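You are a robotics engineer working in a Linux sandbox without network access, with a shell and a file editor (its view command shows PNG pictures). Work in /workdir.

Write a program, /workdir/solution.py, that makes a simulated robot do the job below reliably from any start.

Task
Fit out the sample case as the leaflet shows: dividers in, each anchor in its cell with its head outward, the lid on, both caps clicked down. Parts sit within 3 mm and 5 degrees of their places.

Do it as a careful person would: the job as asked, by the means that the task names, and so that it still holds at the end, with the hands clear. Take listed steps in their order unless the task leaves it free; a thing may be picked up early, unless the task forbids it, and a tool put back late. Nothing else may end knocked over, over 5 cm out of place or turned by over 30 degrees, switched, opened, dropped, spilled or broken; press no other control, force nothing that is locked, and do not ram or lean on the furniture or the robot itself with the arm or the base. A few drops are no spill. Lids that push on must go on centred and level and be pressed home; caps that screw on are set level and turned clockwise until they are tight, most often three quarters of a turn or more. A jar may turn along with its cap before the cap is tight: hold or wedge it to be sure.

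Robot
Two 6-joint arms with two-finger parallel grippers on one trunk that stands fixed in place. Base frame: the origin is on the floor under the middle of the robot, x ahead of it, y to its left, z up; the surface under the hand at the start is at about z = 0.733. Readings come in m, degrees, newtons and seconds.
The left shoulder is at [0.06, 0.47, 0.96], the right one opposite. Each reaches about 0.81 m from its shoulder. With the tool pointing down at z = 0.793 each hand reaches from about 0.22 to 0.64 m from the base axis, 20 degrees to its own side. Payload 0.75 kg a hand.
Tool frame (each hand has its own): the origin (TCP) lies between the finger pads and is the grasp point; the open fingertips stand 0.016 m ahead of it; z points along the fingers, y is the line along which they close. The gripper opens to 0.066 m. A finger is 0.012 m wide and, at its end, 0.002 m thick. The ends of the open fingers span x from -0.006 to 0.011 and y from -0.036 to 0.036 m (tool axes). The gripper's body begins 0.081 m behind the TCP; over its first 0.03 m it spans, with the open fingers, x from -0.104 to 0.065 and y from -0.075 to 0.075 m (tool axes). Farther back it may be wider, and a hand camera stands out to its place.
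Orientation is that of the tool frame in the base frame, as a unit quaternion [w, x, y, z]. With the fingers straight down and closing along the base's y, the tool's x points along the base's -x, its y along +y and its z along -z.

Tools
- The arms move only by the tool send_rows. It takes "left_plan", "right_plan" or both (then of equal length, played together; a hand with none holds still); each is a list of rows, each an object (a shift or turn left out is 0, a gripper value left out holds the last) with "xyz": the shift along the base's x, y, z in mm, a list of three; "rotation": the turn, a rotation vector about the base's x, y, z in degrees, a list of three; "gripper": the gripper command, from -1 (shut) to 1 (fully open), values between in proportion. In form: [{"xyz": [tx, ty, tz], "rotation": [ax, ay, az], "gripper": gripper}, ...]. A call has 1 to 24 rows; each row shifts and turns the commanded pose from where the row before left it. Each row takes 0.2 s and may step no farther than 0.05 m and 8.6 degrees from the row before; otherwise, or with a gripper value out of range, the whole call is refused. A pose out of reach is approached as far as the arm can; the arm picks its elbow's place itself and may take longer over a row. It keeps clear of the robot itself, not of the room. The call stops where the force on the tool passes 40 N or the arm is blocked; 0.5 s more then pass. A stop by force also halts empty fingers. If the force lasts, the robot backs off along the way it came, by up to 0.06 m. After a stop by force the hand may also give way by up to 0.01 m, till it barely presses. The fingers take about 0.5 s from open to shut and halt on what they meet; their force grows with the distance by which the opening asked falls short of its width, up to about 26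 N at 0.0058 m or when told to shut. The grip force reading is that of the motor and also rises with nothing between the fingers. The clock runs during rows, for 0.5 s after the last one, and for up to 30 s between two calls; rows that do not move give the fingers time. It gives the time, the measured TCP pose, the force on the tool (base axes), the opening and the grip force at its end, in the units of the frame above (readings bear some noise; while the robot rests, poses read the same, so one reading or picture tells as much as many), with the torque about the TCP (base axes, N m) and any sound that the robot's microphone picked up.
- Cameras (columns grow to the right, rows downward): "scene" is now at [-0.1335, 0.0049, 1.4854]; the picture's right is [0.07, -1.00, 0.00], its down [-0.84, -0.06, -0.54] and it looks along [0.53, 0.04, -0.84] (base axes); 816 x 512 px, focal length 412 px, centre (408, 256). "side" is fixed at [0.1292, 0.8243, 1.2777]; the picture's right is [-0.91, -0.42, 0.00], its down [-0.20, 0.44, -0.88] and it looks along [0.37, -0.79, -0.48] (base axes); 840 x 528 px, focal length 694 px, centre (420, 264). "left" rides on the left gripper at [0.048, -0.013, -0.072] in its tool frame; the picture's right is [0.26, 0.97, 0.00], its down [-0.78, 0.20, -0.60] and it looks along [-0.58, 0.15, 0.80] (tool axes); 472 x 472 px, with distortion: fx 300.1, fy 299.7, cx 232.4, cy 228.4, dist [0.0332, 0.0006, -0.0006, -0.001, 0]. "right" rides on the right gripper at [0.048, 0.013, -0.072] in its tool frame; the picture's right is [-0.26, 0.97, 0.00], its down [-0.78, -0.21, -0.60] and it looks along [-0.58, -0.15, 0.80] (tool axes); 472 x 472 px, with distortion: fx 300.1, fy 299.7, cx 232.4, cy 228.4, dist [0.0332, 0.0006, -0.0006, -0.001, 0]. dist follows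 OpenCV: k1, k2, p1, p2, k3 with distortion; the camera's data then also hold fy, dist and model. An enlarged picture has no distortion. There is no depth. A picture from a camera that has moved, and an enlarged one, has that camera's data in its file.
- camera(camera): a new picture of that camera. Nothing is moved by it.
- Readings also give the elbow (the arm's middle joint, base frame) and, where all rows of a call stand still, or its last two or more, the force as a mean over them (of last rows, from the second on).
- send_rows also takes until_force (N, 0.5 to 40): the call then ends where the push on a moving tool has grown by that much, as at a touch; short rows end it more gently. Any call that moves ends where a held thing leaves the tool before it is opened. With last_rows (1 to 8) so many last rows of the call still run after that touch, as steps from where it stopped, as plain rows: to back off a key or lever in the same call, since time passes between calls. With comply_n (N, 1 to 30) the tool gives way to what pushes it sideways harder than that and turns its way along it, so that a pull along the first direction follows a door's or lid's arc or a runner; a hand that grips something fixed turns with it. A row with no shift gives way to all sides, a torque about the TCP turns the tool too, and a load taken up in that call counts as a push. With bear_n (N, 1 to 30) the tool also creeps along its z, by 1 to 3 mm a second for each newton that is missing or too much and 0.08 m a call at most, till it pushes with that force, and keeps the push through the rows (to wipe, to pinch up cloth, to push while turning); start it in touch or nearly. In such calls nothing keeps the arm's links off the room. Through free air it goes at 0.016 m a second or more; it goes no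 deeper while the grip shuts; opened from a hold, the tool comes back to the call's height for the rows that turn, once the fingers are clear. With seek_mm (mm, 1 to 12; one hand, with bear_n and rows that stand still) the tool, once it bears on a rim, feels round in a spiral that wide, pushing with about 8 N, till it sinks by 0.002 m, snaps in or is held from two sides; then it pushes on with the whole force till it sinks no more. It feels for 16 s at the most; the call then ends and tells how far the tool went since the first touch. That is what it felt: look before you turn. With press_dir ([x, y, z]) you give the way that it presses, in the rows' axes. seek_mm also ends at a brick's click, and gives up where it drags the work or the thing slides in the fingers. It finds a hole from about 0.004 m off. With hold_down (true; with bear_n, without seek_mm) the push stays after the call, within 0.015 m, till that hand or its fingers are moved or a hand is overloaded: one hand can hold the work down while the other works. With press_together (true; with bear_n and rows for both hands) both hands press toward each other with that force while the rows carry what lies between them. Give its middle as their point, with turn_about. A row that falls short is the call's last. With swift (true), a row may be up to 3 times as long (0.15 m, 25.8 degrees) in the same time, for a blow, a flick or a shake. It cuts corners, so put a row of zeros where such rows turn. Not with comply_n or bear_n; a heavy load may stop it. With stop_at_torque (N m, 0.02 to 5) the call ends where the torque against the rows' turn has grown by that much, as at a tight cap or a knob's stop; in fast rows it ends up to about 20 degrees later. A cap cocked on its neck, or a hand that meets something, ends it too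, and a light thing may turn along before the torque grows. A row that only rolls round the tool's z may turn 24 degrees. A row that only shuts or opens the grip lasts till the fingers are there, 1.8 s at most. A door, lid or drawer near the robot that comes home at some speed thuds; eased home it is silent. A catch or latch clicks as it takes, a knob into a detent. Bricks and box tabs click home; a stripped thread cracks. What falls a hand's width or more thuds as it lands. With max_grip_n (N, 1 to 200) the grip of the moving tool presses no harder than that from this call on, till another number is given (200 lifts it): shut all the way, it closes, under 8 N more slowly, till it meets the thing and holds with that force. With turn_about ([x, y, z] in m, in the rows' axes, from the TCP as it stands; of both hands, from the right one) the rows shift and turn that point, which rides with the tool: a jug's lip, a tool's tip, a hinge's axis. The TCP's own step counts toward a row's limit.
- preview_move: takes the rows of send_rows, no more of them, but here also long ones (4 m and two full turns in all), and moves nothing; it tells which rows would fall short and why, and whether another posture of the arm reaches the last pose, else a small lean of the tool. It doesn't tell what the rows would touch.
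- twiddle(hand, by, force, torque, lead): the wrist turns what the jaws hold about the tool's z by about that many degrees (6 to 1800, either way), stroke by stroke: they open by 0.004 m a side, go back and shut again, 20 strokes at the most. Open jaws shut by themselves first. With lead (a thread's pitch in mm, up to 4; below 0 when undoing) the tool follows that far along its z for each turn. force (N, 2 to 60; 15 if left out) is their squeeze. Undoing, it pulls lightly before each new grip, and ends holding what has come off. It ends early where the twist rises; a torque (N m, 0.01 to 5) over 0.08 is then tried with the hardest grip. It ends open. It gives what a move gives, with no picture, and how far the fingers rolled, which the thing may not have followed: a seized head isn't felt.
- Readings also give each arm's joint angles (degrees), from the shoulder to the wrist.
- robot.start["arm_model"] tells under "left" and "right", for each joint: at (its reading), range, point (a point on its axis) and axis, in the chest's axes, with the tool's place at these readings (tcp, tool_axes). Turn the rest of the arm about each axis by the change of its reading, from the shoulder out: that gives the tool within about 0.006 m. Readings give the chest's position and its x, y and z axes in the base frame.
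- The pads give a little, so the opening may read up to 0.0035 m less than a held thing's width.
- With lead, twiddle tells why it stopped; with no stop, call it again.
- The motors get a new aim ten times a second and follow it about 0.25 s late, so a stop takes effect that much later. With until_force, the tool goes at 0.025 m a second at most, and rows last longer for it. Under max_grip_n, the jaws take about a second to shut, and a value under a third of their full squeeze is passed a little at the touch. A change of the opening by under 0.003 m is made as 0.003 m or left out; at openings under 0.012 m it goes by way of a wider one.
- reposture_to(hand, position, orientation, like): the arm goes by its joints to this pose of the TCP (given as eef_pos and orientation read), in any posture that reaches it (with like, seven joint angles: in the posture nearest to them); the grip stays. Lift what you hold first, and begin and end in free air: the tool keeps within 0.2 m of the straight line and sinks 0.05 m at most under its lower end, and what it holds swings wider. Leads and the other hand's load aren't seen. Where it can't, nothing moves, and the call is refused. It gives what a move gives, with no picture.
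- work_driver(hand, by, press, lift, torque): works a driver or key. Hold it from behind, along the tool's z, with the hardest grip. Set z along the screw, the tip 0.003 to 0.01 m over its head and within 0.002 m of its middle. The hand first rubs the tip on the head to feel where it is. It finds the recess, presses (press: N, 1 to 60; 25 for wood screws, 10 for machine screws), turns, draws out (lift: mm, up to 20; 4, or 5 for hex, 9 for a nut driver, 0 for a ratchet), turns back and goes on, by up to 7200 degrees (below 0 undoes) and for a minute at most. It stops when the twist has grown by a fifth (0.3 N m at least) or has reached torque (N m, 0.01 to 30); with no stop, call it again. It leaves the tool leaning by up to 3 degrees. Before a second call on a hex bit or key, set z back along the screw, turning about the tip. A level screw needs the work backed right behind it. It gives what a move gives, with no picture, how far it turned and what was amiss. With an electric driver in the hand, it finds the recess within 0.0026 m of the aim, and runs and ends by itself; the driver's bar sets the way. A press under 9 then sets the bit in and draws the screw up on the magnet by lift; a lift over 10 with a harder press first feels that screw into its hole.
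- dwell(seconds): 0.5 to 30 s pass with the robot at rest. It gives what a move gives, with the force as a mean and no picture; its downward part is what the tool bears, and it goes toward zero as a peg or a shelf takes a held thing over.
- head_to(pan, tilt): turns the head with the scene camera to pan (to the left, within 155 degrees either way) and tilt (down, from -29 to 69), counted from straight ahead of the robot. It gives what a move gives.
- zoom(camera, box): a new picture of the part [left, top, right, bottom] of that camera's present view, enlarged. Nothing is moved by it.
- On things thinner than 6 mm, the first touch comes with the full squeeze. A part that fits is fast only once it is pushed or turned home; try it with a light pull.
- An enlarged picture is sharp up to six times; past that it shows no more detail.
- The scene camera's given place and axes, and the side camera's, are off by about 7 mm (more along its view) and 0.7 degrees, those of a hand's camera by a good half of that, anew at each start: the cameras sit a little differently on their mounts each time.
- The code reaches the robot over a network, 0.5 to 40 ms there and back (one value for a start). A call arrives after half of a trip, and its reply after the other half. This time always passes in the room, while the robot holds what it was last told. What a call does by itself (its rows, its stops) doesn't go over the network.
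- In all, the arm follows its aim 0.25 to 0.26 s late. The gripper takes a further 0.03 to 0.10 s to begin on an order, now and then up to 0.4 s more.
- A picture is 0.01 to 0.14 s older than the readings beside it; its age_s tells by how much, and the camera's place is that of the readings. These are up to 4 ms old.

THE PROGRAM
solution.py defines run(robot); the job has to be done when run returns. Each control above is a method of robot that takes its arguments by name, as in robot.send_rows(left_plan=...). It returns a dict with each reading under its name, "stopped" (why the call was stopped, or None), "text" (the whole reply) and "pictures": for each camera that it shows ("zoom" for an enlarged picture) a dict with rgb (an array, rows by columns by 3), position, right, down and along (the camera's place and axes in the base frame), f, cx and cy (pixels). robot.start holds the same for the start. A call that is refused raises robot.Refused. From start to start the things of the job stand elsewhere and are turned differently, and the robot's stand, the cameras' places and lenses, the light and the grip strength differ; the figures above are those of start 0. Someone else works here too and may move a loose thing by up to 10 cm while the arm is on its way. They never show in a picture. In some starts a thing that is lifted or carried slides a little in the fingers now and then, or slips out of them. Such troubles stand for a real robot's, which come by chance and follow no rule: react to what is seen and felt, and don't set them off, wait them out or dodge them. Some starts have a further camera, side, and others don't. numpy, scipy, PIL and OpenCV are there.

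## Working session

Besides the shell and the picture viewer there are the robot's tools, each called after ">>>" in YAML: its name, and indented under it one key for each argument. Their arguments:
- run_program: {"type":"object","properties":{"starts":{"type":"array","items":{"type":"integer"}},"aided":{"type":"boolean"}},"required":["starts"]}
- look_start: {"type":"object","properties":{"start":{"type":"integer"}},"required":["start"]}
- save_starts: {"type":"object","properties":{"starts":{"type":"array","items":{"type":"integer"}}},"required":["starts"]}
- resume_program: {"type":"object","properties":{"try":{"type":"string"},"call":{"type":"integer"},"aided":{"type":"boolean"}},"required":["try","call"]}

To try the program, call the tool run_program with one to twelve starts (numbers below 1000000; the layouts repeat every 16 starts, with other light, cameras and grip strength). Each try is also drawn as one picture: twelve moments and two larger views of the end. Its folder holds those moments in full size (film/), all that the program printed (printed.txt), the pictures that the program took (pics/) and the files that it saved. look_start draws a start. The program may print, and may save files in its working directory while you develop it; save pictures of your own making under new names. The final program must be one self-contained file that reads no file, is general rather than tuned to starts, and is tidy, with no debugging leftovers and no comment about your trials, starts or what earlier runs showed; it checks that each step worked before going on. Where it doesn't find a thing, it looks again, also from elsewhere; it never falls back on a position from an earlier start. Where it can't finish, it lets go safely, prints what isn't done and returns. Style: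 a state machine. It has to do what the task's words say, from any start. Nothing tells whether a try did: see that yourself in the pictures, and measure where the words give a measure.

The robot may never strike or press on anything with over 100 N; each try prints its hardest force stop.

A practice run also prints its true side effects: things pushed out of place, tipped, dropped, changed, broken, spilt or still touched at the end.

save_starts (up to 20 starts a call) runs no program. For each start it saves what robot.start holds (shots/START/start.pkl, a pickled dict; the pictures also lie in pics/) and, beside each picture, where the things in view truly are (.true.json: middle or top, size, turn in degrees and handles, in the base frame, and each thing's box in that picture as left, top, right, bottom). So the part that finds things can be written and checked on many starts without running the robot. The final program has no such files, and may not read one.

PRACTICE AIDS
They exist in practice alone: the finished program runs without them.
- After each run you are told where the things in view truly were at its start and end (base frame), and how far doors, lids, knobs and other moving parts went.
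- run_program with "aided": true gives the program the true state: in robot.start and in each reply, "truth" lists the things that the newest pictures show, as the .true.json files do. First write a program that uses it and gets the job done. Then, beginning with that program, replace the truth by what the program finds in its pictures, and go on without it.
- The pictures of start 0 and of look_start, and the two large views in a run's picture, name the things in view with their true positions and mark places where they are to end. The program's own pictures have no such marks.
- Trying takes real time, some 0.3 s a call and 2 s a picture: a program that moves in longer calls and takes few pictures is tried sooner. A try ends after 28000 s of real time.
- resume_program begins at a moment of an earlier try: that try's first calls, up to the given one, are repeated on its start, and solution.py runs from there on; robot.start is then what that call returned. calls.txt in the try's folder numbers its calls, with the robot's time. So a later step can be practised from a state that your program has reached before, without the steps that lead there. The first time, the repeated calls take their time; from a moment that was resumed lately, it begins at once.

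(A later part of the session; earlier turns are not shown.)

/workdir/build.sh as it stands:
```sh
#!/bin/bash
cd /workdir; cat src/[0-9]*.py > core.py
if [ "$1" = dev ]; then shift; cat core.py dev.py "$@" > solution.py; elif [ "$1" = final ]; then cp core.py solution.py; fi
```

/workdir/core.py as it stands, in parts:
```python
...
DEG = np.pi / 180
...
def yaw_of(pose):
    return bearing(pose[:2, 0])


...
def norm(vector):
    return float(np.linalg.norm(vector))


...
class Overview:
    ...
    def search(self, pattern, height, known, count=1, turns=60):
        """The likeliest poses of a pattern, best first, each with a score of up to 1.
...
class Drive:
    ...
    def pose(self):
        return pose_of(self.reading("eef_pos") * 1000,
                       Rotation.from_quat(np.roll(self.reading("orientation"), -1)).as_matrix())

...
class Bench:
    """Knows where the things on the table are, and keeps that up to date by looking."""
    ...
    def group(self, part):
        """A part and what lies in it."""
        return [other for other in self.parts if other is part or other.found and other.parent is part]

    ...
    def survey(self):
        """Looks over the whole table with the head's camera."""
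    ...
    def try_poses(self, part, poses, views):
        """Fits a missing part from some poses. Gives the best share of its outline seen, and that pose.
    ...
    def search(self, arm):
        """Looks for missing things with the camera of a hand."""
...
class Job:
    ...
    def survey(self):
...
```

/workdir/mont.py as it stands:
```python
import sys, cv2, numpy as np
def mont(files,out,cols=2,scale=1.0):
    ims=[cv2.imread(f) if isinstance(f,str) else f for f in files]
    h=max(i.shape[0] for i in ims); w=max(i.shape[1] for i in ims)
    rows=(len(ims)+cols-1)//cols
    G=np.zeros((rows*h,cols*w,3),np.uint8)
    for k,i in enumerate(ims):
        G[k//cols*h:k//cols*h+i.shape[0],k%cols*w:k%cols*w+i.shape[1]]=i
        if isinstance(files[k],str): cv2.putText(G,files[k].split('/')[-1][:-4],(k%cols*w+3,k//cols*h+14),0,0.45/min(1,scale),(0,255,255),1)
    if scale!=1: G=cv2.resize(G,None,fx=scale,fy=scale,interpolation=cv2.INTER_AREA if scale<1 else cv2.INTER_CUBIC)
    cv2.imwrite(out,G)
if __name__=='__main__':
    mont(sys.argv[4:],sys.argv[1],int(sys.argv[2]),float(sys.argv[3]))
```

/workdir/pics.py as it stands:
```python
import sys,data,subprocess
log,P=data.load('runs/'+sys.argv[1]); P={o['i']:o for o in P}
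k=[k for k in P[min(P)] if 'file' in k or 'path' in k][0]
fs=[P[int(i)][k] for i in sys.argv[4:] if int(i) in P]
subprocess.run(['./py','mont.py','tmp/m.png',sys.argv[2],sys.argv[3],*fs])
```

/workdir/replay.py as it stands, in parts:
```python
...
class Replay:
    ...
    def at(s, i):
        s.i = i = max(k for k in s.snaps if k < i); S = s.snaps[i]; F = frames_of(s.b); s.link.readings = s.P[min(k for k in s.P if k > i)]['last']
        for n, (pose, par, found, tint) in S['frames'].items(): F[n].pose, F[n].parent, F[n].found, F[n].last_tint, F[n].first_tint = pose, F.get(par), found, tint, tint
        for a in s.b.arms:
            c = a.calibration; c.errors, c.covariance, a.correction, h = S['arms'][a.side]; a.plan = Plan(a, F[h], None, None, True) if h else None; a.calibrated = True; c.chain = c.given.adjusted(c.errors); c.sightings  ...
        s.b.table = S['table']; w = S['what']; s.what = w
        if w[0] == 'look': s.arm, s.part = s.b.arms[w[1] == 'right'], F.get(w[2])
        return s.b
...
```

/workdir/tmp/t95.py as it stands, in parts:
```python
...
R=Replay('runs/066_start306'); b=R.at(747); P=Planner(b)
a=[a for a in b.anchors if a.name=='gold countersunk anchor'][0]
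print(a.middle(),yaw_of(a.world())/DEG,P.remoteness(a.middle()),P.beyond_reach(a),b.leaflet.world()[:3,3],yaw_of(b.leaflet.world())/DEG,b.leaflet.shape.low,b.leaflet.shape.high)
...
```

```bash
cd /workdir && sed -n 582,700p runs/068_start313/printed.txt | cut -c1-170 | sed 's/silver countersunk anchor/SCA/; s/silver stud anchor/SSA/; s/  */ /g'; sed -n 750,776p runs/068_start313/printed.txt | cut -c1-170 | sed 's/silver countersunk anchor/SCA/; s/  */ /g'
```

```text
 884 1203 SEAT SSA left [ 4. 30.] roll 0
 885 1207 go [353. -43. 82.] miss [ 0.2 -0. -2.5 -0. 0. 0. ]
 886 1211 go [591. 198. 53.] miss [ 0.8 -0.1 1. -0. -0.2 0.1]
 888 1211 look l SSA 0.98 0.94 0.00 0.98 0.75 0.00 dh [ 0.2 0.2 0.2 0.2 -0. 0.1]
 889 1214 go [595. 199. 45.] miss [ 0.1 -0.8 0.6 0.1 0.1 0.2]
 891 1214 look l SSA 0.99 0.97 0.00 0.98 0.85 0.00 dh [-0.1 0. 0.2 -0. 0. 0.1]
 892 1216 go [608. 204. 21.] miss [-0.4 -0.2 1.7 0.1 0. 0. ]
 893 1217 go [608. 204. 21.] miss [ 0.3 -0.7 1.4 -0.1 -0.1 -0.1]
 894 1219 go [608. 204. 21.] miss [ 0.5 -0.6 -0.1 0. -0. 0.1]
 896 1219 look l SSA 0.98 0.97 0.00 0.98 0.81 0.00 dh [ 0.2 0.3 -0.1 0. 0.1 0.1]
 897 1220 gap 0 -> 13.4 27.2
 898 1222 go [609. 203. 46.] miss [-1.2 -0.1 -4.2 -0. 0.4 -0.4]
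 899 1224 go [608. 203. 109.] miss [-1.2 -0. -5.5 0.1 0.4 -0.3]
 901 1234 go [316. -32. 116.] miss [0.7 2.1 1.8 0.7 0.4 0.2]
 904 1234 look l SSA 0.81 0.92 0.87 0.98 0.79 0.92 dh [-0.8 -0.2 -0.4 -0.1 -0.2 -0.5] grip [ 0.7 -0. -0.6 0. 0.3 -0. ]
 905 1238 go [316. -32. 71.] miss [ 0.9 -0.9 3.8 -0.1 -0.1 -0.1]
 908 1238 look l SSA 0.85 0.93 0.85 0.99 0.70 1.00 dh [ 0.2 -0.1 -0.2 0. 0.2 0.2] grip [ 0.7 0. -0.7 0. 0.3 -0.1]
 911 1238 look l SSA 0.85 0.93 0.85 0.99 0.73 1.00 dh [ 0. 0. -0. -0. 0. 0.] grip [ 0.7 0. -0.7 0.1 0.3 -0.1]
 912 1246 go [316. -32. 40.] miss [ 1.1 0.2 1.7 -0. -0. 0.2]
 913 1247 go [316. -32. 40.] miss [ 0.9 0.3 -0.3 -0.1 -0.1 0.3]
 914 1248 go [316. -32. 40.] miss [ 0.1 0.7 -0.4 0. 0.2 0.2]
 915 1250 go [316. -32. 40.] miss [ 0.5 -3.3 2. -0.6 -0.3 -0. ]
 918 1250 look l SSA 0.92 0.94 0.82 1.00 0.92 0.91 dh [ 0. -0.1 -0.1 -0. -0. -0.1] grip [ 0.7 0.1 -0.7 0.1 0.2 -0.1]
 919 1253 go [316. -32. 39.] miss [-0.3 0.3 -0.2 0. 0. -0.1]
 922 1253 look l SSA 0.92 0.94 0.83 0.99 0.94 0.96 dh [0.1 0.2 0.1 0. 0.1 0.1] grip [ 0.7 0. -0.8 0. 0.3 -0.1]
 923 1257 gap 16.6 -> 16.3 0.0
 924 1259 go [316. -31. 69.] miss [-0.3 0.2 -0.6 -0.2 0. 0.2]
 927 1259 look l SSA 0.85 0.94 0.84 0.99 0.96 0.80 dh [-0.1 -0.3 0.1 0. -0.2 -0. ]
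 927 1259 SEATED SSA [-0.4 -0.3 -0. -0.4 -0.3 -0. ] true [-0.8 0.1 -0.1] roll -0
 928 1263 go [316. -31. 81.] miss [-0.6 0.7 -0.2 -0. 0. -0. ]
 931 1277 go [330. 400. 150.] miss [ 0.2 0.6 3.6 -0.1 -0.6 0.2]
 932 1277 SEARCH left missing ['SCA']
 933 1279 go [330. 401. 154.] miss [-0.1 0. 0. -0. 0. 0. ]
 934 1282 go [330. 240. 150.] miss [ 0.8 0.1 -0.9 0.2 0.1 0.1]
 935 1282 SEARCH left missing ['SCA']
 936 1284 go [331. 240. 149.] miss [ 0.7 -0.7 1.5 -0. -0. -0. ]
 937 1287 go [330. 70. 150.] miss [-0.4 0.1 -0. -0. -0. -0.1]
 938 1287 SEARCH left missing ['SCA']
 939 1290 go [330. 70. 151.] miss [-1.2 0.1 0.1 0.2 0.2 -0. ]
 940 1295 go [480. 150. 170.] miss [ 0.6 -0. 0.7 0.1 -0.2 -0. ]
 941 1295 SEARCH left missing ['SCA']
 942 1297 go [481. 150. 171.] miss [-0.3 -0.2 1.2 0. 0.2 -0. ]
 943 1302 go [520. 380. 190.] miss [-1.1 0.5 -0.3 0.2 0.1 0. ]
 944 1302 SEARCH left missing ['SCA']
 945 1304 go [519. 381. 190.] miss [ 1. -0.3 -0.1 0. -0.3 0.1]
 946 1309 go [450. 330. 190.] miss [-0. 0. 1.9 -0.2 -0.1 -0.2]
 947 1309 SEARCH left missing []
 947 1309 SEAT SCA left [-11. 30.] roll -0
 948 1313 go [450. 330. 192.] miss [ 0.8 -0.1 -0.1 -0.1 -0.1 0. ]
 949 1316 go [270. 306. 54.] miss [-2.2 2.4 -1.1 0.1 -0.2 0.2]
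 951 1316 look l SCA 0.40 0.87 0.00 0.40 0.79 0.00 dh [ 0.8 0.9 0.3 0.1 -0. -0. ]
 952 1318 go [262. 301. 46.] miss [-1.3 0.8 -0.8 0.4 0.2 -0.3]
 954 1318 look l SCA 0.41 0.88 0.00 0.41 0.83 0.00 dh [ 0.6 0. -0.5 0. -0. 0. ]
 955 1321 go [248. 300. 22.] miss [0. 0. 0.1 0.1 0.1 0.1]
 957 1321 look l SCA 0.69 0.85 0.00 0.69 0.64 0.00 dh [0.3 0.2 0.3 0.1 0. 0. ]
 958 1324 go [246. 300. 22.] miss [ 2.6 1.2 0.3 -0.3 0. 0.6]
 959 1325 go [246. 300. 22.] miss [ 2.3 1.1 0.4 -0.1 -0. 0.3]
 960 1326 go [246. 300. 22.] miss [ 2.2 1. 0.4 0. -0.1 0.5]
 961 1328 go [246. 300. 22.] miss [ 2.1 1.1 0.4 -0. -0.1 0.2]
 963 1328 look l SCA 0.66 0.85 0.00 0.66 0.45 0.00 dh [-0.5 0.2 0.7 0. 0. 0. ]
 964 1330 go [247. 300. 22.] miss [ 1.5 1.1 1.2 0.1 -0.2 -0.1]
 965 1331 go [247. 300. 22.] miss [ 1.6 1.2 1.1 -0.1 -0.2 -0.4]
 966 1333 go [247. 300. 22.] miss [ 1.6 1.2 1.1 0. -0.1 -0.3]
 967 1334 go [247. 300. 22.] miss [ 1.6 1.1 1.1 0. -0.1 -0.1]
 969 1334 look l SCA 0.71 0.85 0.00 0.71 0.43 0.00 dh [ 0.1 0.3 0.3 0. -0. -0. ]
 970 1336 go [247. 300. 22.] miss [ 1.9 1.5 1.2 0. -0.1 -0.1]
 971 1337 go [247. 300. 22.] miss [ 1.9 1.5 1.2 0. -0.1 -0.1]
 972 1339 go [247. 300. 22.] miss [ 1.9 1.5 1.2 0. -0.1 -0.1]
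 973 1340 go [247. 300. 22.] miss [ 1.9 1.5 1.2 0. -0.1 -0.1]
 975 1340 look l SCA 0.72 0.83 0.00 0.72 0.40 0.00 dh [0. 0.4 0.3 0.1 0. 0. ]
 976 1342 go [246. 300. 22.] miss [2.5 1.9 1.6 0.3 0.1 0.6]
 977 1344 go [246. 300. 22.] miss [2.5 1.9 1.5 0.1 0.1 0.7]
 978 1345 go [246. 300. 22.] miss [2.5 1.9 1.5 0.1 0.1 0.7]
 979 1346 go [246. 300. 22.] miss [2.5 2. 1.5 0.1 0.1 0.7]
 981 1346 look l SCA 0.65 0.86 0.00 0.65 0.50 0.00 dh [ 0.2 0.1 -0.1 0. -0. 0. ]
 982 1348 go [247. 300. 22.] miss [ 2.3 2. 1.3 0.2 0.1 -0.2]
 983 1350 go [247. 300. 22.] miss [ 2.3 1.9 1.2 0.2 0.1 -0.2]
 984 1351 go [247. 300. 22.] miss [ 2.2 2. 1.3 0.2 -0. -0.2]
 985 1353 go [247. 300. 22.] miss [ 2.2 2. 1.3 0.2 -0. -0.2]
 987 1353 look l SCA 0.67 0.85 0.00 0.67 0.42 0.00 dh [-0. 0. 0.1 0. 0. 0. ]
 988 1355 go [246. 299. 22.] miss [ 2.8 2.3 1.2 -0.1 -0.3 0.8]
 989 1356 go [246. 299. 22.] miss [ 2.9 2.3 1.2 -0.1 -0.3 0.8]
 990 1358 go [246. 299. 22.] miss [ 2.9 2.3 1.3 0.1 -0.1 0.7]
 991 1359 go [246. 299. 22.] miss [ 2.9 2.4 1.3 -0. -0.1 0.5]
 993 1359 look l SCA 0.67 0.87 0.00 0.67 0.51 0.00 dh [-0.1 -0. 0.1 0. 0. 0. ]
 994 1361 go [247. 300. 22.] miss [ 2.1 2.1 1.4 0.2 -0.2 -0.2]
 995 1362 go [247. 300. 22.] miss [ 2.2 2.1 1.4 0.2 -0.2 -0.4]
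 996 1364 go [247. 300. 22.] miss [ 2.2 2.1 1.4 0.1 -0.3 -0.2]
 997 1365 go [247. 300. 22.] miss [ 2.2 2.1 1.4 0.1 -0.3 -0.2]
Setback: the left hand does not come to rest at the SCA.
 998 1367 go [269. 302. 58.] miss [-13.2 -11.9 -7. -1. 0.5 -1.1]
1000 1378 go [290. 520. 300.] miss [-16.2 -13.4 -5.6 0.4 -0.7 -1.1]
1009 1378 INSPECT x [-0.2 0.5 0.2 -0.5 0.3 0.5 -0.6 0.4 -0.6] y [-2. -0.8 0.4 -1.9 2.5 2.4 4. -0. -0.2] not seated ['SCA', 'lid', 'first
1009 1378 TRUE x [-0.1 -0.6 -0.6 -0.2 -1.4 1.3 -0.1 0.7 -0.8] y [-1. -0. 0.9 -1.2 3.8 2.3 4.3 0.1 0.1]
1009 1378 SURVEY missing [] case [350. 19.] -87 True -86.0
1009 1378 SEAT SCA left [ 11. -30.] roll -0
1010 1391 go [273. 506. 293.] miss [-2. -0.7 -0.1 0.2 -0.5 -0.4]
1011 1395 go [267. 290. 52.] miss [ 0.1 1.1 -2.4 -0. 0.4 0.3]
1013 1395 look l SCA 0.81 0.80 0.00 0.74 0.32 0.00 dh [-0.7 -0.1 0.1 -0.2 -0. -0.2]
1014 1397 go [262. 293. 44.] miss [-0.9 0.8 -1.8 0.4 0.6 0.4]
1016 1397 look l SCA 0.77 0.79 0.00 0.71 0.36 0.00 dh [ 0.1 -0.2 -0.4 -0.1 -0. -0. ]
1017 1400 go [248. 291. 20.] miss [2.1 1.1 1.2 0.3 0.3 0.2]
1018 1401 go [248. 291. 20.] miss [ 1.7 1.2 1.3 -0.2 -0.2 0. ]
1019 1403 go [248. 291. 20.] miss [2. 1.1 1.2 0.2 0.3 0.2]
1020 1404 go [248. 291. 20.] miss [ 1.8 1.2 1.2 -0.1 -0.2 0.2]
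1022 1404 look l SCA 0.80 0.83 0.00 0.80 0.55 0.00 dh [-0.2 -0.1 -0.2 0. -0. -0. ]
1023 1406 go [248. 288. 20.] miss [ 1.8 3.9 0.9 0.2 -0.2 0.3]
1024 1407 go [248. 288. 20.] miss [1.8 3.8 0.9 0.4 0.2 0.2]
1025 1409 go [248. 288. 20.] miss [1.8 3.8 0.9 0.4 0.2 0.2]
1026 1410 go [248. 288. 20.] miss [1.8 3.8 0.9 0.4 0.2 0.2]
1028 1410 look l SCA 0.78 0.84 0.00 0.78 0.39 0.00 dh [ 0. -0. -0.1 0. -0. -0. ]
1029 1412 go [248. 288. 20.] miss [1.8 4. 0.8 0.3 0.1 0.1]
1030 1414 go [248. 288. 20.] miss [1.9 3.9 0.8 0.6 0.2 0.3]
1031 1415 go [248. 288. 20.] miss [ 1.1 1.8 1. 0. -0.3 0.3]
1032 1416 go [248. 288. 20.] miss [ 1.2 1.8 0.9 -0.1 -0.2 -0. ]
1034 1416 look l SCA 0.83 0.82 0.00 0.83 0.32 0.00 dh [-0.1 0.1 -0.1 0. 0. 0. ]
1035 1418 go [248. 288. 20.] miss [ 1.3 1.8 0.7 0. -0.2 0. ]
1036 1420 go [248. 288. 20.] miss [ 1.3 1.8 0.7 0. -0.2 0.1]
1037 1421 go [248. 288. 20.] miss [ 1.4 1.8 0.6 0.2 -0.2 0.2]
1113 1523 SEAT SCA left [-2. -0.] roll -30
1114 1534 go [295. 530. 291.] miss [-0. 1.4 0.2 -0.1 -0.2 -0.1]
1117 1545 go [277. -9. 110.] miss [-0.7 1.2 -0.1 0.3 0.6 -0.4]
1120 1545 look l SCA 0.87 0.91 0.89 0.70 0.80 0.00 dh [ 0.4 1. 0.3 -0.2 -0.1 0.1] grip [13.7 -0.2 -2.9 -0.4 -6.2 0.1]
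1121 1550 go [277. -12. 62.] miss [ 0.2 1.7 -0.2 0.1 0.4 0.2]
1124 1550 look l SCA 0.84 0.89 0.88 0.57 0.74 0.00 dh [ 0. 0. 0. 0.2 -0. -0.1] grip [16.2 -0.2 -2.3 -0.4 -7.2 0.1]
1127 1550 look l SCA 0.85 0.85 0.88 0.62 0.72 0.00 dh [-0. -0.2 -0. 0. -0. -0. ] grip [16.1 -0.2 -2.3 -0.4 -7.1 0. ]
1128 1563 go [277. -10. 33.] miss [ 1.3 -2.6 6.6 -0.4 -0.1 0.1]
1129 1564 go [277. -10. 33.] miss [ 1.3 -2.6 6.3 -0.6 -0.2 0.2]
1130 1566 go [277. -10. 33.] miss [ 1.3 -2.7 6.5 -0.6 -0.1 -0. ]
1131 1568 go [277. -10. 33.] miss [ 1.3 -2.6 6.3 -0.5 -0.3 0.1]
Setback: the left hand is held back.
1132 1570 go [278. -12. 74.] miss [-1.8 2.7 -3.4 0.6 0.5 -0.3]
1135 1582 go [290. 520. 300.] miss [-1. 0.8 -4.5 -0.4 0.1 0.2]
1144 1582 INSPECT x [-0.1 0.4 0.1 -0.6 -0.2 0.4 -0.6 0.5 -0.3] y [-2.2 0. 0.2 -2. 2.5 2.7 4.4 0.4 0.3] not seated ['SCA', 'lid', 'first
1144 1582 TRUE x [-0.5 -0.8 0.5 1.1 0. 0.6 -0.6 0.6 0.3] y [-2. -0. -0.1 -2.1 1.9 3.1 4.1 0. 0. ]
1144 1582 SURVEY missing [] case [348. 23.] -88 True -88.0
1144 1582 SEAT SCA left [-1. -0.] roll -30
1145 1592 go [289. 521. 296.] miss [-0.3 0.4 0.2 -0.3 0. 0.1]
1148 1603 go [277. -10. 107.] miss [ 0.2 3.3 1. 0.2 0.6 -0.6]
1151 1603 look l SCA 0.93 0.88 0.90 0.80 0.46 1.00 dh [-0.2 0. -0.5 -0. -0.2 0.1] grip [ 1.7 0.1 0.3 -0. -25.5 -0.2]
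1152 1612 go [278. -19. 64.] miss [ 0.2 0.4 1.1 -0. 0.1 -0.2]
1155 1612 look l SCA 0.86 0.85 0.89 0.76 0.21 0.40 dh [ 0.1 -0.3 -0. -0.1 0.1 -0. ] grip [ 3.4 0. -0.2 -0.2 -29.1 -0.1]
1158 1612 look l SCA 0.86 0.86 0.89 0.74 0.40 0.40 dh [-0. 0.1 -0. -0.1 0. 0. ] grip [ 4.7 -0.1 -1.1 -0.4 -32. 0. ]
Setback: the left arm can't take the pose for the SCA.
1159 1625 go [278. -19. 100.] miss [ 0. 0.6 0.2 -0. 0.4 -0. ]
1161 1636 go [290. 520. 300.] miss [-0.2 -1.2 3.3 0.4 -0.5 0.1]
```

```bash
cd /workdir && sed -n 355,440p runs/068_start319/printed.txt | cut -c1-170 | sed 's/gold countersunk anchor/GCA/; s/  */ /g'; ls runs/068_start319/o0[56]*.jpg | sed 's/.*\///' | tr '\n' ' '
```

```text
 549 751 SEAT GCA left [-3. 0.] roll -0
 550 755 go [323. -9. 82.] miss [ 0.1 -0.5 -2.2 0. -0. 0. ]
 551 760 go [468. 441. 54.] miss [ 1.6 -0.2 0.4 -0.2 0. 0.1]
 553 760 look l GCA 0.79 0.84 0.00 0.57 0.49 0.00 dh [-0.1 0.3 0.5 0.1 0.2 0.2]
 554 763 go [468. 440. 22.] miss [ 0. 0.6 1.2 -0.1 0. 0.2]
 555 765 go [468. 440. 22.] miss [ 0.2 0.8 0.7 -0.1 -0.1 0.2]
 557 765 look l GCA 0.70 0.88 0.00 0.57 0.59 0.00 dh [-0.1 -0.1 -0.4 -0.1 0.1 -0.1]
 558 767 go [468. 436. 22.] miss [ 1.3 1.7 0.2 -0.1 -0.1 0.3]
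 559 768 go [468. 436. 22.] miss [ 0.2 1. 0.3 -0. -0.1 0.3]
 561 768 look l GCA 0.69 0.88 0.00 0.56 0.57 0.00 dh [-0.1 -0.1 -0.3 0. 0.1 0. ]
 562 770 gap 0 -> 13.4 26.1
 563 772 go [467. 437. 48.] miss [-0.5 1. -0.4 0.3 0.2 0.2]
 564 774 go [467. 438. 112.] miss [-0.1 0.9 -0.9 0.2 0.4 0. ]
 565 778 go [338. -41. 112.] miss [ 2.2 -1.4 0.2 -0. -0. 0. ]
 568 778 look l GCA 0.83 0.94 0.89 0.53 0.70 0.69 dh [ 0.2 -0.3 -0.3 -0. -0.1 -0.3] grip [ 1.2 -0.3 -0.1 -0.1 7. -0. ]
 569 785 go [339. -41. 71.] miss [-3. 1.9 -3.2 0.7 0.3 -0.3]
 572 785 look l GCA 0.81 0.94 0.87 0.58 0.70 0.56 dh [-0. -0.2 0.3 -0. -0.1 0.2] grip [ 2.2 -0.1 -0.2 -0.1 7.6 -0.4]
 573 790 go [338. -41. 65.] miss [-0.3 -1.6 2.1 -0.2 -0.3 -0.2]
 574 792 go [338. -41. 65.] miss [-2.3 2.7 -5.2 0.5 0.5 0. ]
 575 793 go [338. -41. 65.] miss [-0.2 -0.5 -1.3 -0.1 -0.1 0.1]
 578 793 look l GCA 0.92 0.94 0.87 0.67 0.70 0.53 dh [ 0.1 0.3 0.1 -0. -0.1 -0. ] grip [ 2.1 -0.2 -0.9 -0.1 6.7 -0.2]
 581 793 look l GCA 0.92 0.94 0.87 0.67 0.70 0.53 dh [-0. 0. -0. -0. -0. -0.] grip [ 2.2 -0.2 -0.8 -0.1 6.4 -0.2]
 582 804 go [338. -42. 39.] miss [ 1.2 1.2 -0.6 0.1 0.3 0.3]
 583 805 go [338. -42. 39.] miss [ 1.3 1.7 -0.7 0.3 0.1 0.1]
 584 807 go [338. -42. 39.] miss [ 1. 1. -0.5 0.1 0. 0.1]
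 585 808 go [338. -42. 39.] miss [ 3. -2.7 6.3 -0.7 -0.4 -0. ]
Setback: the left hand is held back.
 586 810 go [341. -44. 81.] miss [ 0.1 -1.1 -1.8 0.1 0.1 -0.3]
 588 816 go [290. 520. 300.] miss [-1. -2.1 -0.2 0.3 0.3 -0.6]
 597 816 INSPECT x [-1.9 -1.3 0.1 0.6] y [ 1.6 -0.2 -0.7 -0.2] not seated ['GCA', 'silver eye anchor', 'silver hook anchor', 'silver dome anchor']
 597 816 TRUE x [ 0.7 0.8 -0.4 -0.3] y [ 0.8 -0.8 -1.5 -0.9]
 597 816 SURVEY missing [] case [361. 50.] 26 True 25.0
 597 816 SEAT GCA left [ 1. -0.] roll -0
 598 824 go [288. 517. 300.] miss [ 0.4 0.6 -0.3 0. -0.3 0.1]
 600 830 go [338. -42. 112.] miss [ 2.2 1.9 1.9 -0.3 0. 0.6]
 603 830 look l GCA 0.87 0.94 0.88 0.61 0.70 0.55 dh [-0.1 -0.1 -0.3 -0.1 0.2 -0.2] grip [ 2. -0.2 -0.3 -0. 6. 0.1]
 604 836 go [338. -42. 71.] miss [-0.6 0.8 0.6 -0. 0.3 0.3]
 607 836 look l GCA 0.88 0.95 0.87 0.70 0.75 0.49 dh [ 0. 0.3 0.1 0.1 -0.1 0.1] grip [ 2.2 -0.1 -0.2 -0. 6.3 -0.1]
 610 836 look l GCA 0.89 0.95 0.87 0.71 0.77 0.48 dh [-0.1 -0. -0. 0. -0. 0. ] grip [ 2.3 -0.1 -0.1 0. 6.2 -0.1]
 611 847 go [338. -42. 41.] miss [ 0.1 -0.9 0.7 -0.1 0.1 0.1]
 612 848 go [338. -42. 41.] miss [ 0.6 0.2 -0.3 0.1 0. -0.1]
 615 848 look l GCA 0.77 0.95 0.88 0.61 0.74 0.60 dh [-0.2 -0.1 0.3 0. -0.1 0.1] grip [-3.9 -0. -0. 0. 6.3 -0.1]
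 616 854 go [343. -39. 40.] miss [-2. -1.3 -0.2 -0.2 -0. -0.1]
 617 855 go [343. -39. 40.] miss [-1.3 -2.2 0. -0.5 -0.2 -0.1]
 618 857 go [343. -39. 40.] miss [-2.1 -0.6 0.7 0. 0.2 -0.3]
 619 858 go [343. -39. 40.] miss [-1.2 -0.7 -0. 0.1 0.2 -0.3]
 622 858 look l GCA 0.76 0.95 0.90 0.61 0.81 0.67 dh [ 0.8 -0.1 0. -0. 0.1 0. ] grip [-10.7 -0. 0.6 0. 6.8 -0.2]
 623 864 go [349. -36. 40.] miss [-3.5 -0.8 0.7 0.1 0.3 -0.4]
 624 865 go [349. -36. 40.] miss [-3.3 -1.7 -5. -0.2 0. -0.2]
 625 867 go [349. -36. 40.] miss [-2.7 -1.9 1.4 0.1 0. -0.1]
 626 868 go [349. -36. 40.] miss [-3.6 0.1 -1.6 0.5 0.5 0. ]
 629 868 look l GCA 0.73 0.95 0.89 0.57 0.94 0.80 dh [-0.9 -0.4 -0.1 0. 0.3 -0.1] grip [-17.4 -0.2 1.4 -0. 8.2 -0.1]
 630 872 go [356. -33. 39.] miss [-9.8 -6. 1.3 0. 0.2 -1. ]
 631 873 go [356. -33. 39.] miss [-9.8 -6.1 -0.2 0. 0.2 -1. ]
 632 875 go [356. -33. 39.] miss [-9.9 -6. -0.3 -0.2 0.2 -0.8]
 633 876 go [356. -33. 39.] miss [-9.7 -5.9 1.8 -0.3 0.1 -0.9]
Setback: the left hand is held back.
 634 879 go [346. -39. 76.] miss [ 5.2 4.6 -2.8 0.4 -0.3 0.8]
 636 885 go [290. 520. 300.] miss [ 7.3 4.6 -0.5 0.5 0.3 0.4]
 645 885 INSPECT x [-1.8 -1.4 0.1 0.3] y [ 1.7 -0.1 -0.6 -0.1] not seated ['GCA', 'silver eye anchor', 'silver hook anchor', 'silver dome anchor']
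 645 885 TRUE x [ 0.7 0.8 -0.4 -0.3] y [ 0.8 -0.8 -1.5 -0.9]
 645 885 SURVEY missing [] case [361. 50.] 26 True 25.0
 645 885 SEAT GCA left [ 1. -0.] roll -0
 646 892 go [297. 524. 300.] miss [ 0.5 0.3 0.2 0.1 -0.1 0.5]
 648 899 go [354. -30. 110.] miss [ 1.1 1.6 1. -0.4 -0.1 0.4]
 651 899 look l GCA 0.84 0.95 0.88 0.61 0.66 0.54 dh [ 0.3 0.3 -0.1 -0. -0.2 0. ] grip [-12.8 -0.2 1.2 0.1 6.3 0. ]
 652 905 go [352. -35. 70.] miss [ 2.3 0. 0.7 -0.4 0. 0.5]
 655 905 look l GCA 0.87 0.95 0.88 0.65 0.60 0.52 dh [ 0.2 -0.1 0.3 -0.1 -0. -0. ] grip [-8.5 -0.1 1.1 0.1 7.7 -0.1]
 656 910 go [348. -37. 64.] miss [ 2.5 3.3 -2.6 0.5 -0.5 0.1]
 657 912 go [348. -37. 64.] miss [ 1.9 0.9 -2.2 -0.1 -0.2 0.4]
 658 913 go [348. -37. 64.] miss [ 0. 0.8 1.8 0.1 0.2 -0.1]
 661 913 look l GCA 0.85 0.95 0.87 0.65 0.67 0.52 dh [ 0.1 0.4 -0.1 0.1 -0.1 0. ] grip [-9.6 -0.1 1.1 0.1 7.7 0. ]
 664 913 look l GCA 0.85 0.95 0.87 0.67 0.71 0.49 dh [-0. -0. -0. 0. -0. 0.] grip [-9.9 -0.1 1. 0.1 7.8 0.1]
 665 924 go [349. -36. 41.] miss [-0.6 -1.8 4.9 -0.5 -0.1 -0.4]
 666 925 go [349. -36. 41.] miss [ 0. -2.8 2.5 -0.7 -0.3 -0.1]
 667 927 go [349. -36. 41.] miss [-0.7 -0.7 2.6 -0. 0.1 -0.2]
 668 928 go [349. -36. 41.] miss [-0.7 -0.7 2.5 -0.2 0.2 0.1]
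 671 928 look l GCA 0.77 0.95 0.91 0.38 0.83 1.00 dh [-0.4 -0.1 0.3 0. -0. -0. ] grip [-9.8 -0.1 6.3 -0. 30.6 0.3]
Setback: the left arm can't take the pose for the GCA.
 672 934 go [348. -37. 78.] miss [-0.4 1.3 -5.8 0.6 0.3 0.4]
 674 941 go [290. 520. 300.] miss [-0.5 -0.4 -3.6 -0.1 0.6 -0.2]
 683 941 INSPECT x [-1.7 -1.2 0.3 0.5] y [ 1.6 -0.1 -0.7 -0.1] not seated ['GCA', 'silver eye anchor', 'silver hook anchor', 'silver dome anchor']
 683 941 TRUE x [ 0.7 0.8 -0.4 -0.3] y [ 0.8 -0.8 -1.5 -0.9]
 683 941 SURVEY missing [] case [361. 50.] 26 True 25.0
 683 941 ASIDE GCA left [291. 513. 278.] [ 0. -1.] [340. 590. 10.] roll -1
 684 948 go [289. 519. 297.] miss [ 0.3 0.3 -0.3 -0. -0.2 0. ]
o0500.jpg o0505.jpg o0511.jpg o0514.jpg o0523.jpg o0527.jpg o0530.jpg o0537.jpg o0544.jpg o0549.jpg o0553.jpg o0557.jpg o0561.jpg o0568.jpg o0572.jpg o0578.jpg o0581.jpg o0603.jpg o0607.jpg o0610.jpg o0615.jpg o0622.jpg o0629.jpg o0651.jpg o0655.jpg o0661.jpg o0664.jpg o0671.jpg o0687.jpg o0690.jpg o0695.jpg o0699.jpg 
```

```bash
cd /workdir && ./py mont.py tmp/m.png 1 0.85 runs/068_start319/o0561.jpg runs/068_start319/o0610.jpg runs/068_start319/o0615.jpg
```

```text
(no output)
```

View /workdir/tmp/m.png

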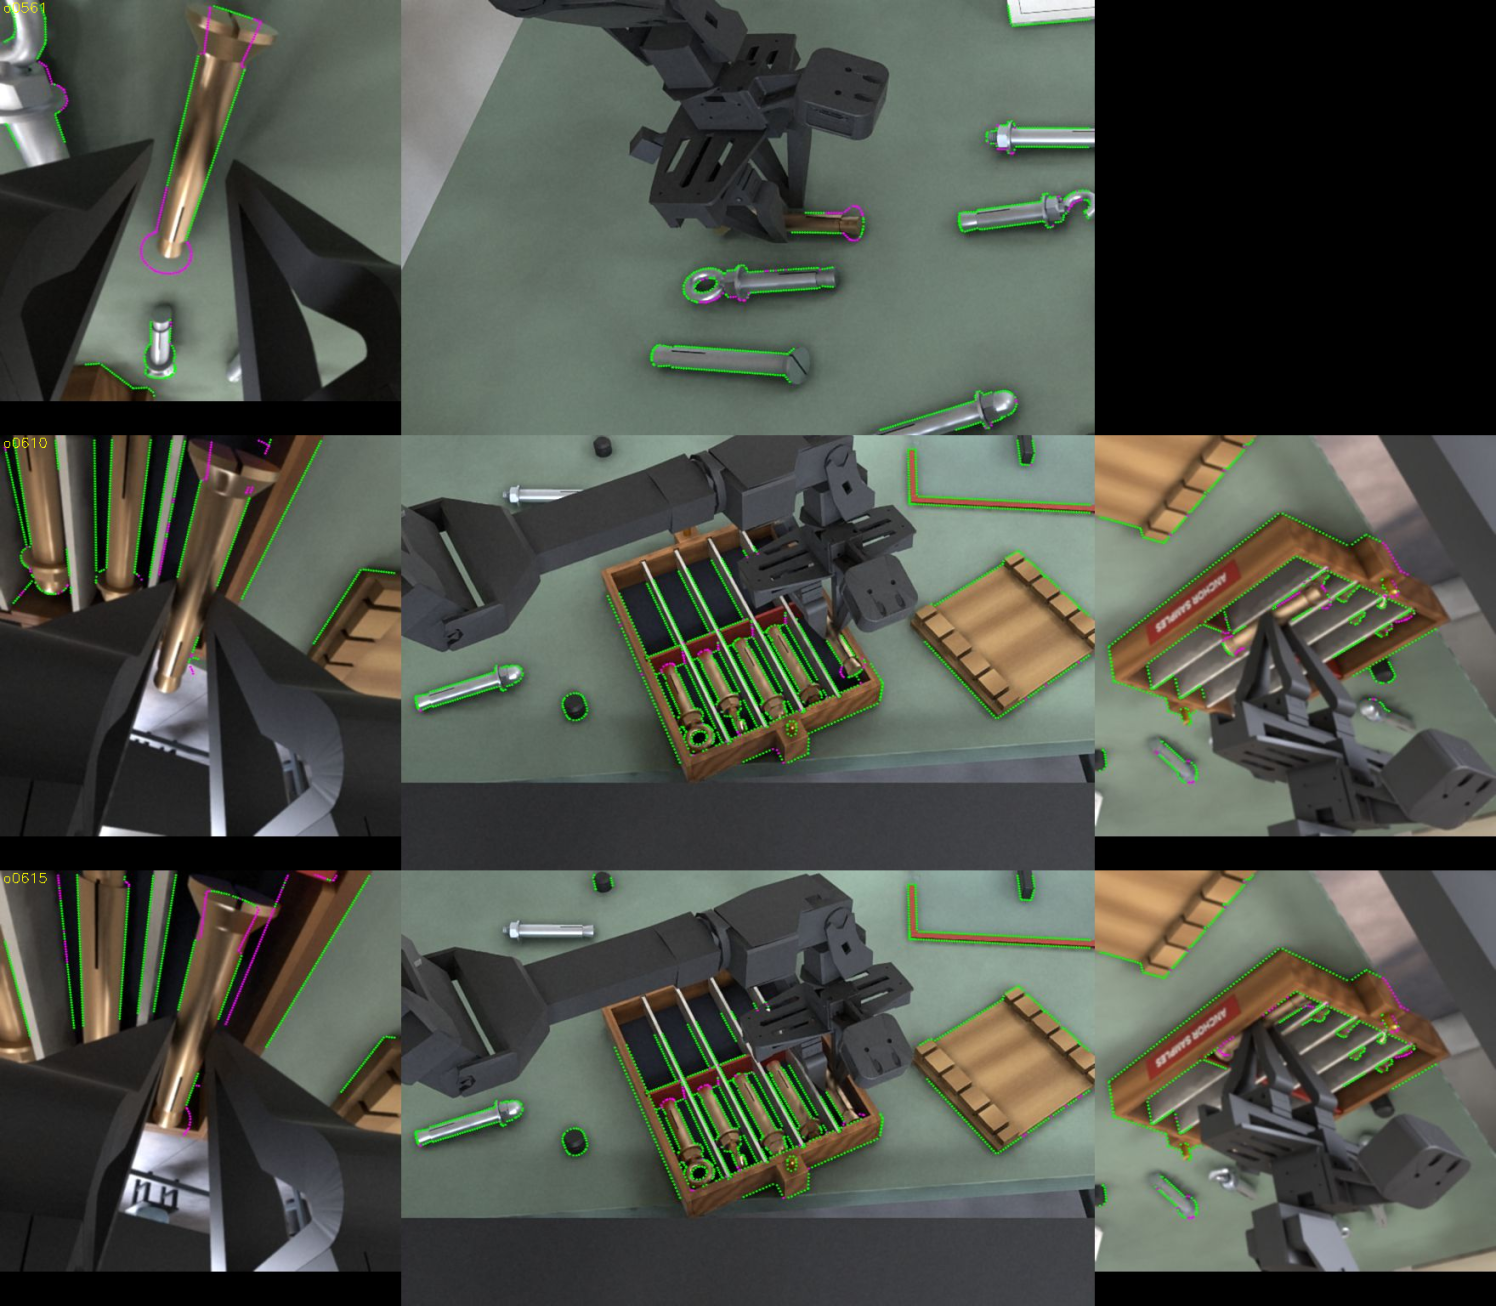

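```bash
cd /workdir && ./py mont.py tmp/m.png 1 0.7 runs/068_start313/o0951.jpg runs/068_start313/o0969.jpg runs/068_start313/o1120.jpg; cat > tmp/t97.py <<'EOF'
import glob,re,collections
import numpy as np
rows=[]
for f in sorted(glob.glob('runs/0[56]*/printed.txt')):
    cur=None
    for l in open(f):
        m=re.search(r'(SEAT|ASIDE) (\w+ \w+ anchor)',l)
        if m: cur=[f.split('/')[1],m.group(2),[],l.split()[0]]; rows.append(cur)
        m=re.search(r'look \w (\w+ \w+ anchor) (\S+) (\S+) (\S+) (\S+) (\S+) (\S+) dh',l)
        if m and cur and 'grip' not in l and m.group(1)==cur[1]: cur[2].append((float(m.group(5)),float(m.group(6))))
        if ' gap 0 ' in l or 'Setback' in l: cur=None
rows=[r for r in rows if r[2]]
print(len(rows)); s=np.array([max(x[0] for x in r[2]) for r in rows]); print(np.percentile(s,[0,1,2,5,10,25,50]))
for r in sorted(rows,key=lambda r:max(x[0] for x in r[2]))[:16]: print(r[0],r[3],r[1],r[2][:4])
EOF
./py tmp/t97.py
```

```text
1148
[0.     0.7347 0.79   0.85   0.88   0.92   0.96  ]
057_start169 871 silver countersunk anchor [(0.0, 0.93), (0.0, 0.88)]
068_start319 793 gold countersunk anchor [(0.48, 0.7)]
068_start319 549 gold countersunk anchor [(0.57, 0.49), (0.57, 0.59), (0.56, 0.57)]
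068_start319 683 gold countersunk anchor [(0.58, 0.52)]
068_start319 695 gold countersunk anchor [(0.58, 0.37), (0.6, 0.48), (0.58, 0.5), (0.57, 0.64)]
057_start167 900 silver countersunk anchor [(0.42, 0.73), (0.65, 0.67), (0.62, 0.7)]
068_start319 805 gold countersunk anchor [(0.57, 0.43), (0.6, 0.44), (0.65, 0.45), (0.58, 0.58)]
058_start182 704 silver hook anchor [(0.69, 0.52)]
057_start177 732 silver eye anchor [(0.69, 0.86), (0.71, 0.86)]
066_start307 772 silver stud anchor [(0.66, 0.92), (0.69, 0.91), (0.72, 0.91)]
068_start313 947 silver countersunk anchor [(0.4, 0.79), (0.41, 0.83), (0.69, 0.64), (0.66, 0.45)]
057_start175 864 silver stud anchor [(0.73, 0.91), (0.73, 0.88)]
065_start222 824 silver hook anchor [(0.74, 0.9), (0.74, 0.79)]
068_start319 971 gold countersunk anchor [(0.74, 0.84)]
053_start163 654 silver eye anchor [(0.75, 0.88), (0.7, 0.85)]
053_start163 834 silver stud anchor [(0.72, 0.96), (0.7, 0.96), (0.76, 0.95)]
```

View /workdir/tmp/m.png

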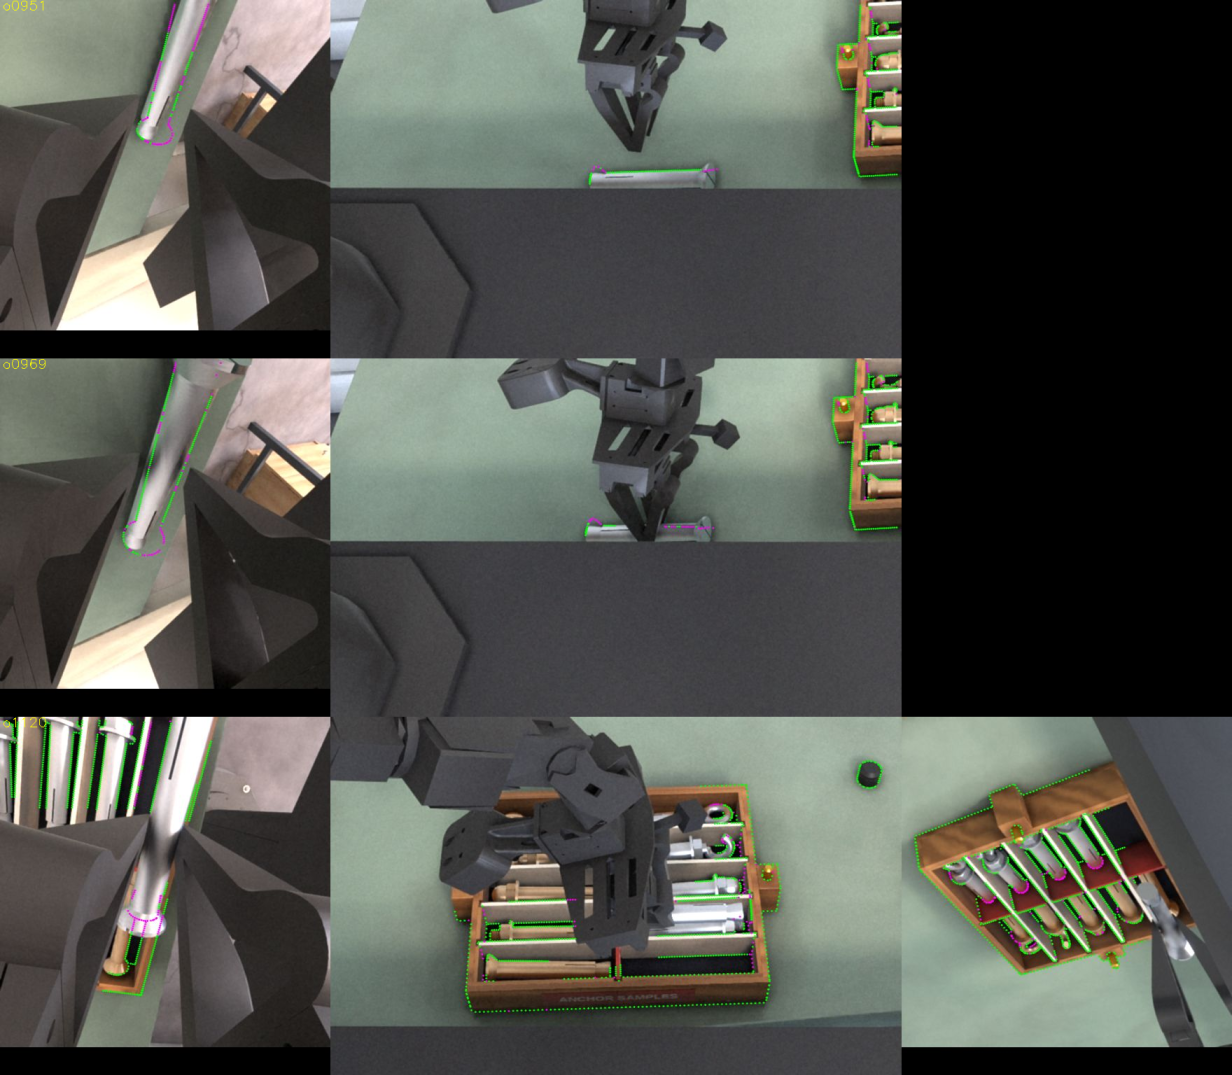

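```bash
cd /workdir && grep -n "SURVEY\|SEARCH" runs/068_start319/printed.txt | head -5 | cut -c1-200; ./build.sh; cat > tmp/t98.py <<'EOF'
from replay import *
import sys
np.set_printoptions(precision=1,suppress=True,linewidth=200)
R=Replay('runs/068_start319')
for i,s in R.snaps.items():
    if i<560 and s['what'][0]!='look':
        p,par,found,_=s['frames']['gold countersunk anchor']; print(i,s['what'],found,p[:3,3],round(yaw_of(p)/DEG))
first_i=min(R.snaps); b=R.at(first_i+1)
ol=Bench.likeness
def nl(s,a,pose,view):
    r=ol(s,a,pose,view)
    if norm(pose[:2,3]-[468,440])<30:
        sh=s.try_poses(a,[pose],[view])[0]; print(R.i,a.name,round(yaw_of(pose)/DEG),pose[:2,3],'->',r[1][:2,3],'score %.2f share %.2f'%(r[0],sh))
    return r
Bench.likeness=nl
for a in b.arms: a.calibrated=False
b.survey()
EOF
./py tmp/t98.py
```

```text
3:  30   15 SURVEY missing [] case [468.  79.] -175 False 5.0
36:  87  146 SURVEY missing [] case [468.  79.] 5 True 5.0
60: 137  208 SURVEY missing [] case [361.  50.] 25 True 25.0
386: 597  816 SURVEY missing [] case [361.  50.] 26 True 25.0
416: 645  885 SURVEY missing [] case [361.  50.] 26 True 25.0
8 ('survey',) False [0. 0. 0.] 0
78 ('survey',) True [468.8 445.3   9.6] -96
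84 ('inspect',) True [468.7 445.2   9.6] -96
128 ('survey',) True [468.7 445.2   9.6] -96
134 ('inspect',) True [468.7 445.1   9.6] -96
17 gold eye anchor 82 [470.  452.5] -> [467.6 444.1] score -0.00 share 0.37
17 gold eye anchor -98 [470.  452.5] -> [467.5 445.1] score -0.00 share 0.36
17 gold eye anchor 82 [470.  452.5] -> [467.6 444.3] score -0.00 share 0.41
17 gold eye anchor -98 [470.  452.5] -> [468.7 444.4] score 0.00 share 0.48
17 gold eye anchor 82 [470.  452.5] -> [468.  449.8] score 0.00 share 0.41
17 gold eye anchor -98 [470.  452.5] -> [467.6 445.1] score -0.00 share 0.34
17 gold hook anchor 82 [470.  452.5] -> [467.7 444.3] score -0.00 share 0.42
17 gold hook anchor -98 [470.  452.5] -> [467.5 445. ] score 0.00 share 0.39
17 gold hook anchor 82 [470.  452.5] -> [467.7 444.1] score 0.00 share 0.45
17 gold hook anchor -98 [470.  452.5] -> [467.4 444.9] score 0.00 share 0.36
17 gold hook anchor 82 [470.  452.5] -> [467.7 444.1] score -0.00 share 0.38
17 gold hook anchor -98 [470.  452.5] -> [467.6 444.9] score -0.00 share 0.37
17 gold hook anchor 82 [470.  452.5] -> [468.1 453.3] score -0.00 share 0.44
17 gold hook anchor -98 [470.  452.5] -> [467.6 444.9] score -0.00 share 0.35
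17 gold hook anchor 82 [470.  452.5] -> [467.8 443.9] score -0.00 share 0.42
17 gold hook anchor -98 [470.  452.5] -> [468.2 451.7] score 0.00 share 0.34
17 gold dome anchor 82 [470.  452.5] -> [468.3 444.7] score 0.38 share 0.61
17 gold dome anchor -98 [470.  452.5] -> [468.3 445.6] score 0.42 share 0.62
17 gold stud anchor 82 [470.  452.5] -> [468.8 449.4] score 0.46 share 0.64
17 gold stud anchor -98 [470.  452.5] -> [468.5 445.4] score 0.40 share 0.61
17 gold countersunk anchor 82 [470.  452.5] -> [469.5 454.3] score 0.19 share 0.64
17 gold countersunk anchor -98 [470.  452.5] -> [468.9 445.4] score 0.53 share 0.64
```

```bash
cd /workdir && ./py pics.py 068_start319 2 0.6 17 11
```

```text
(no output)
```

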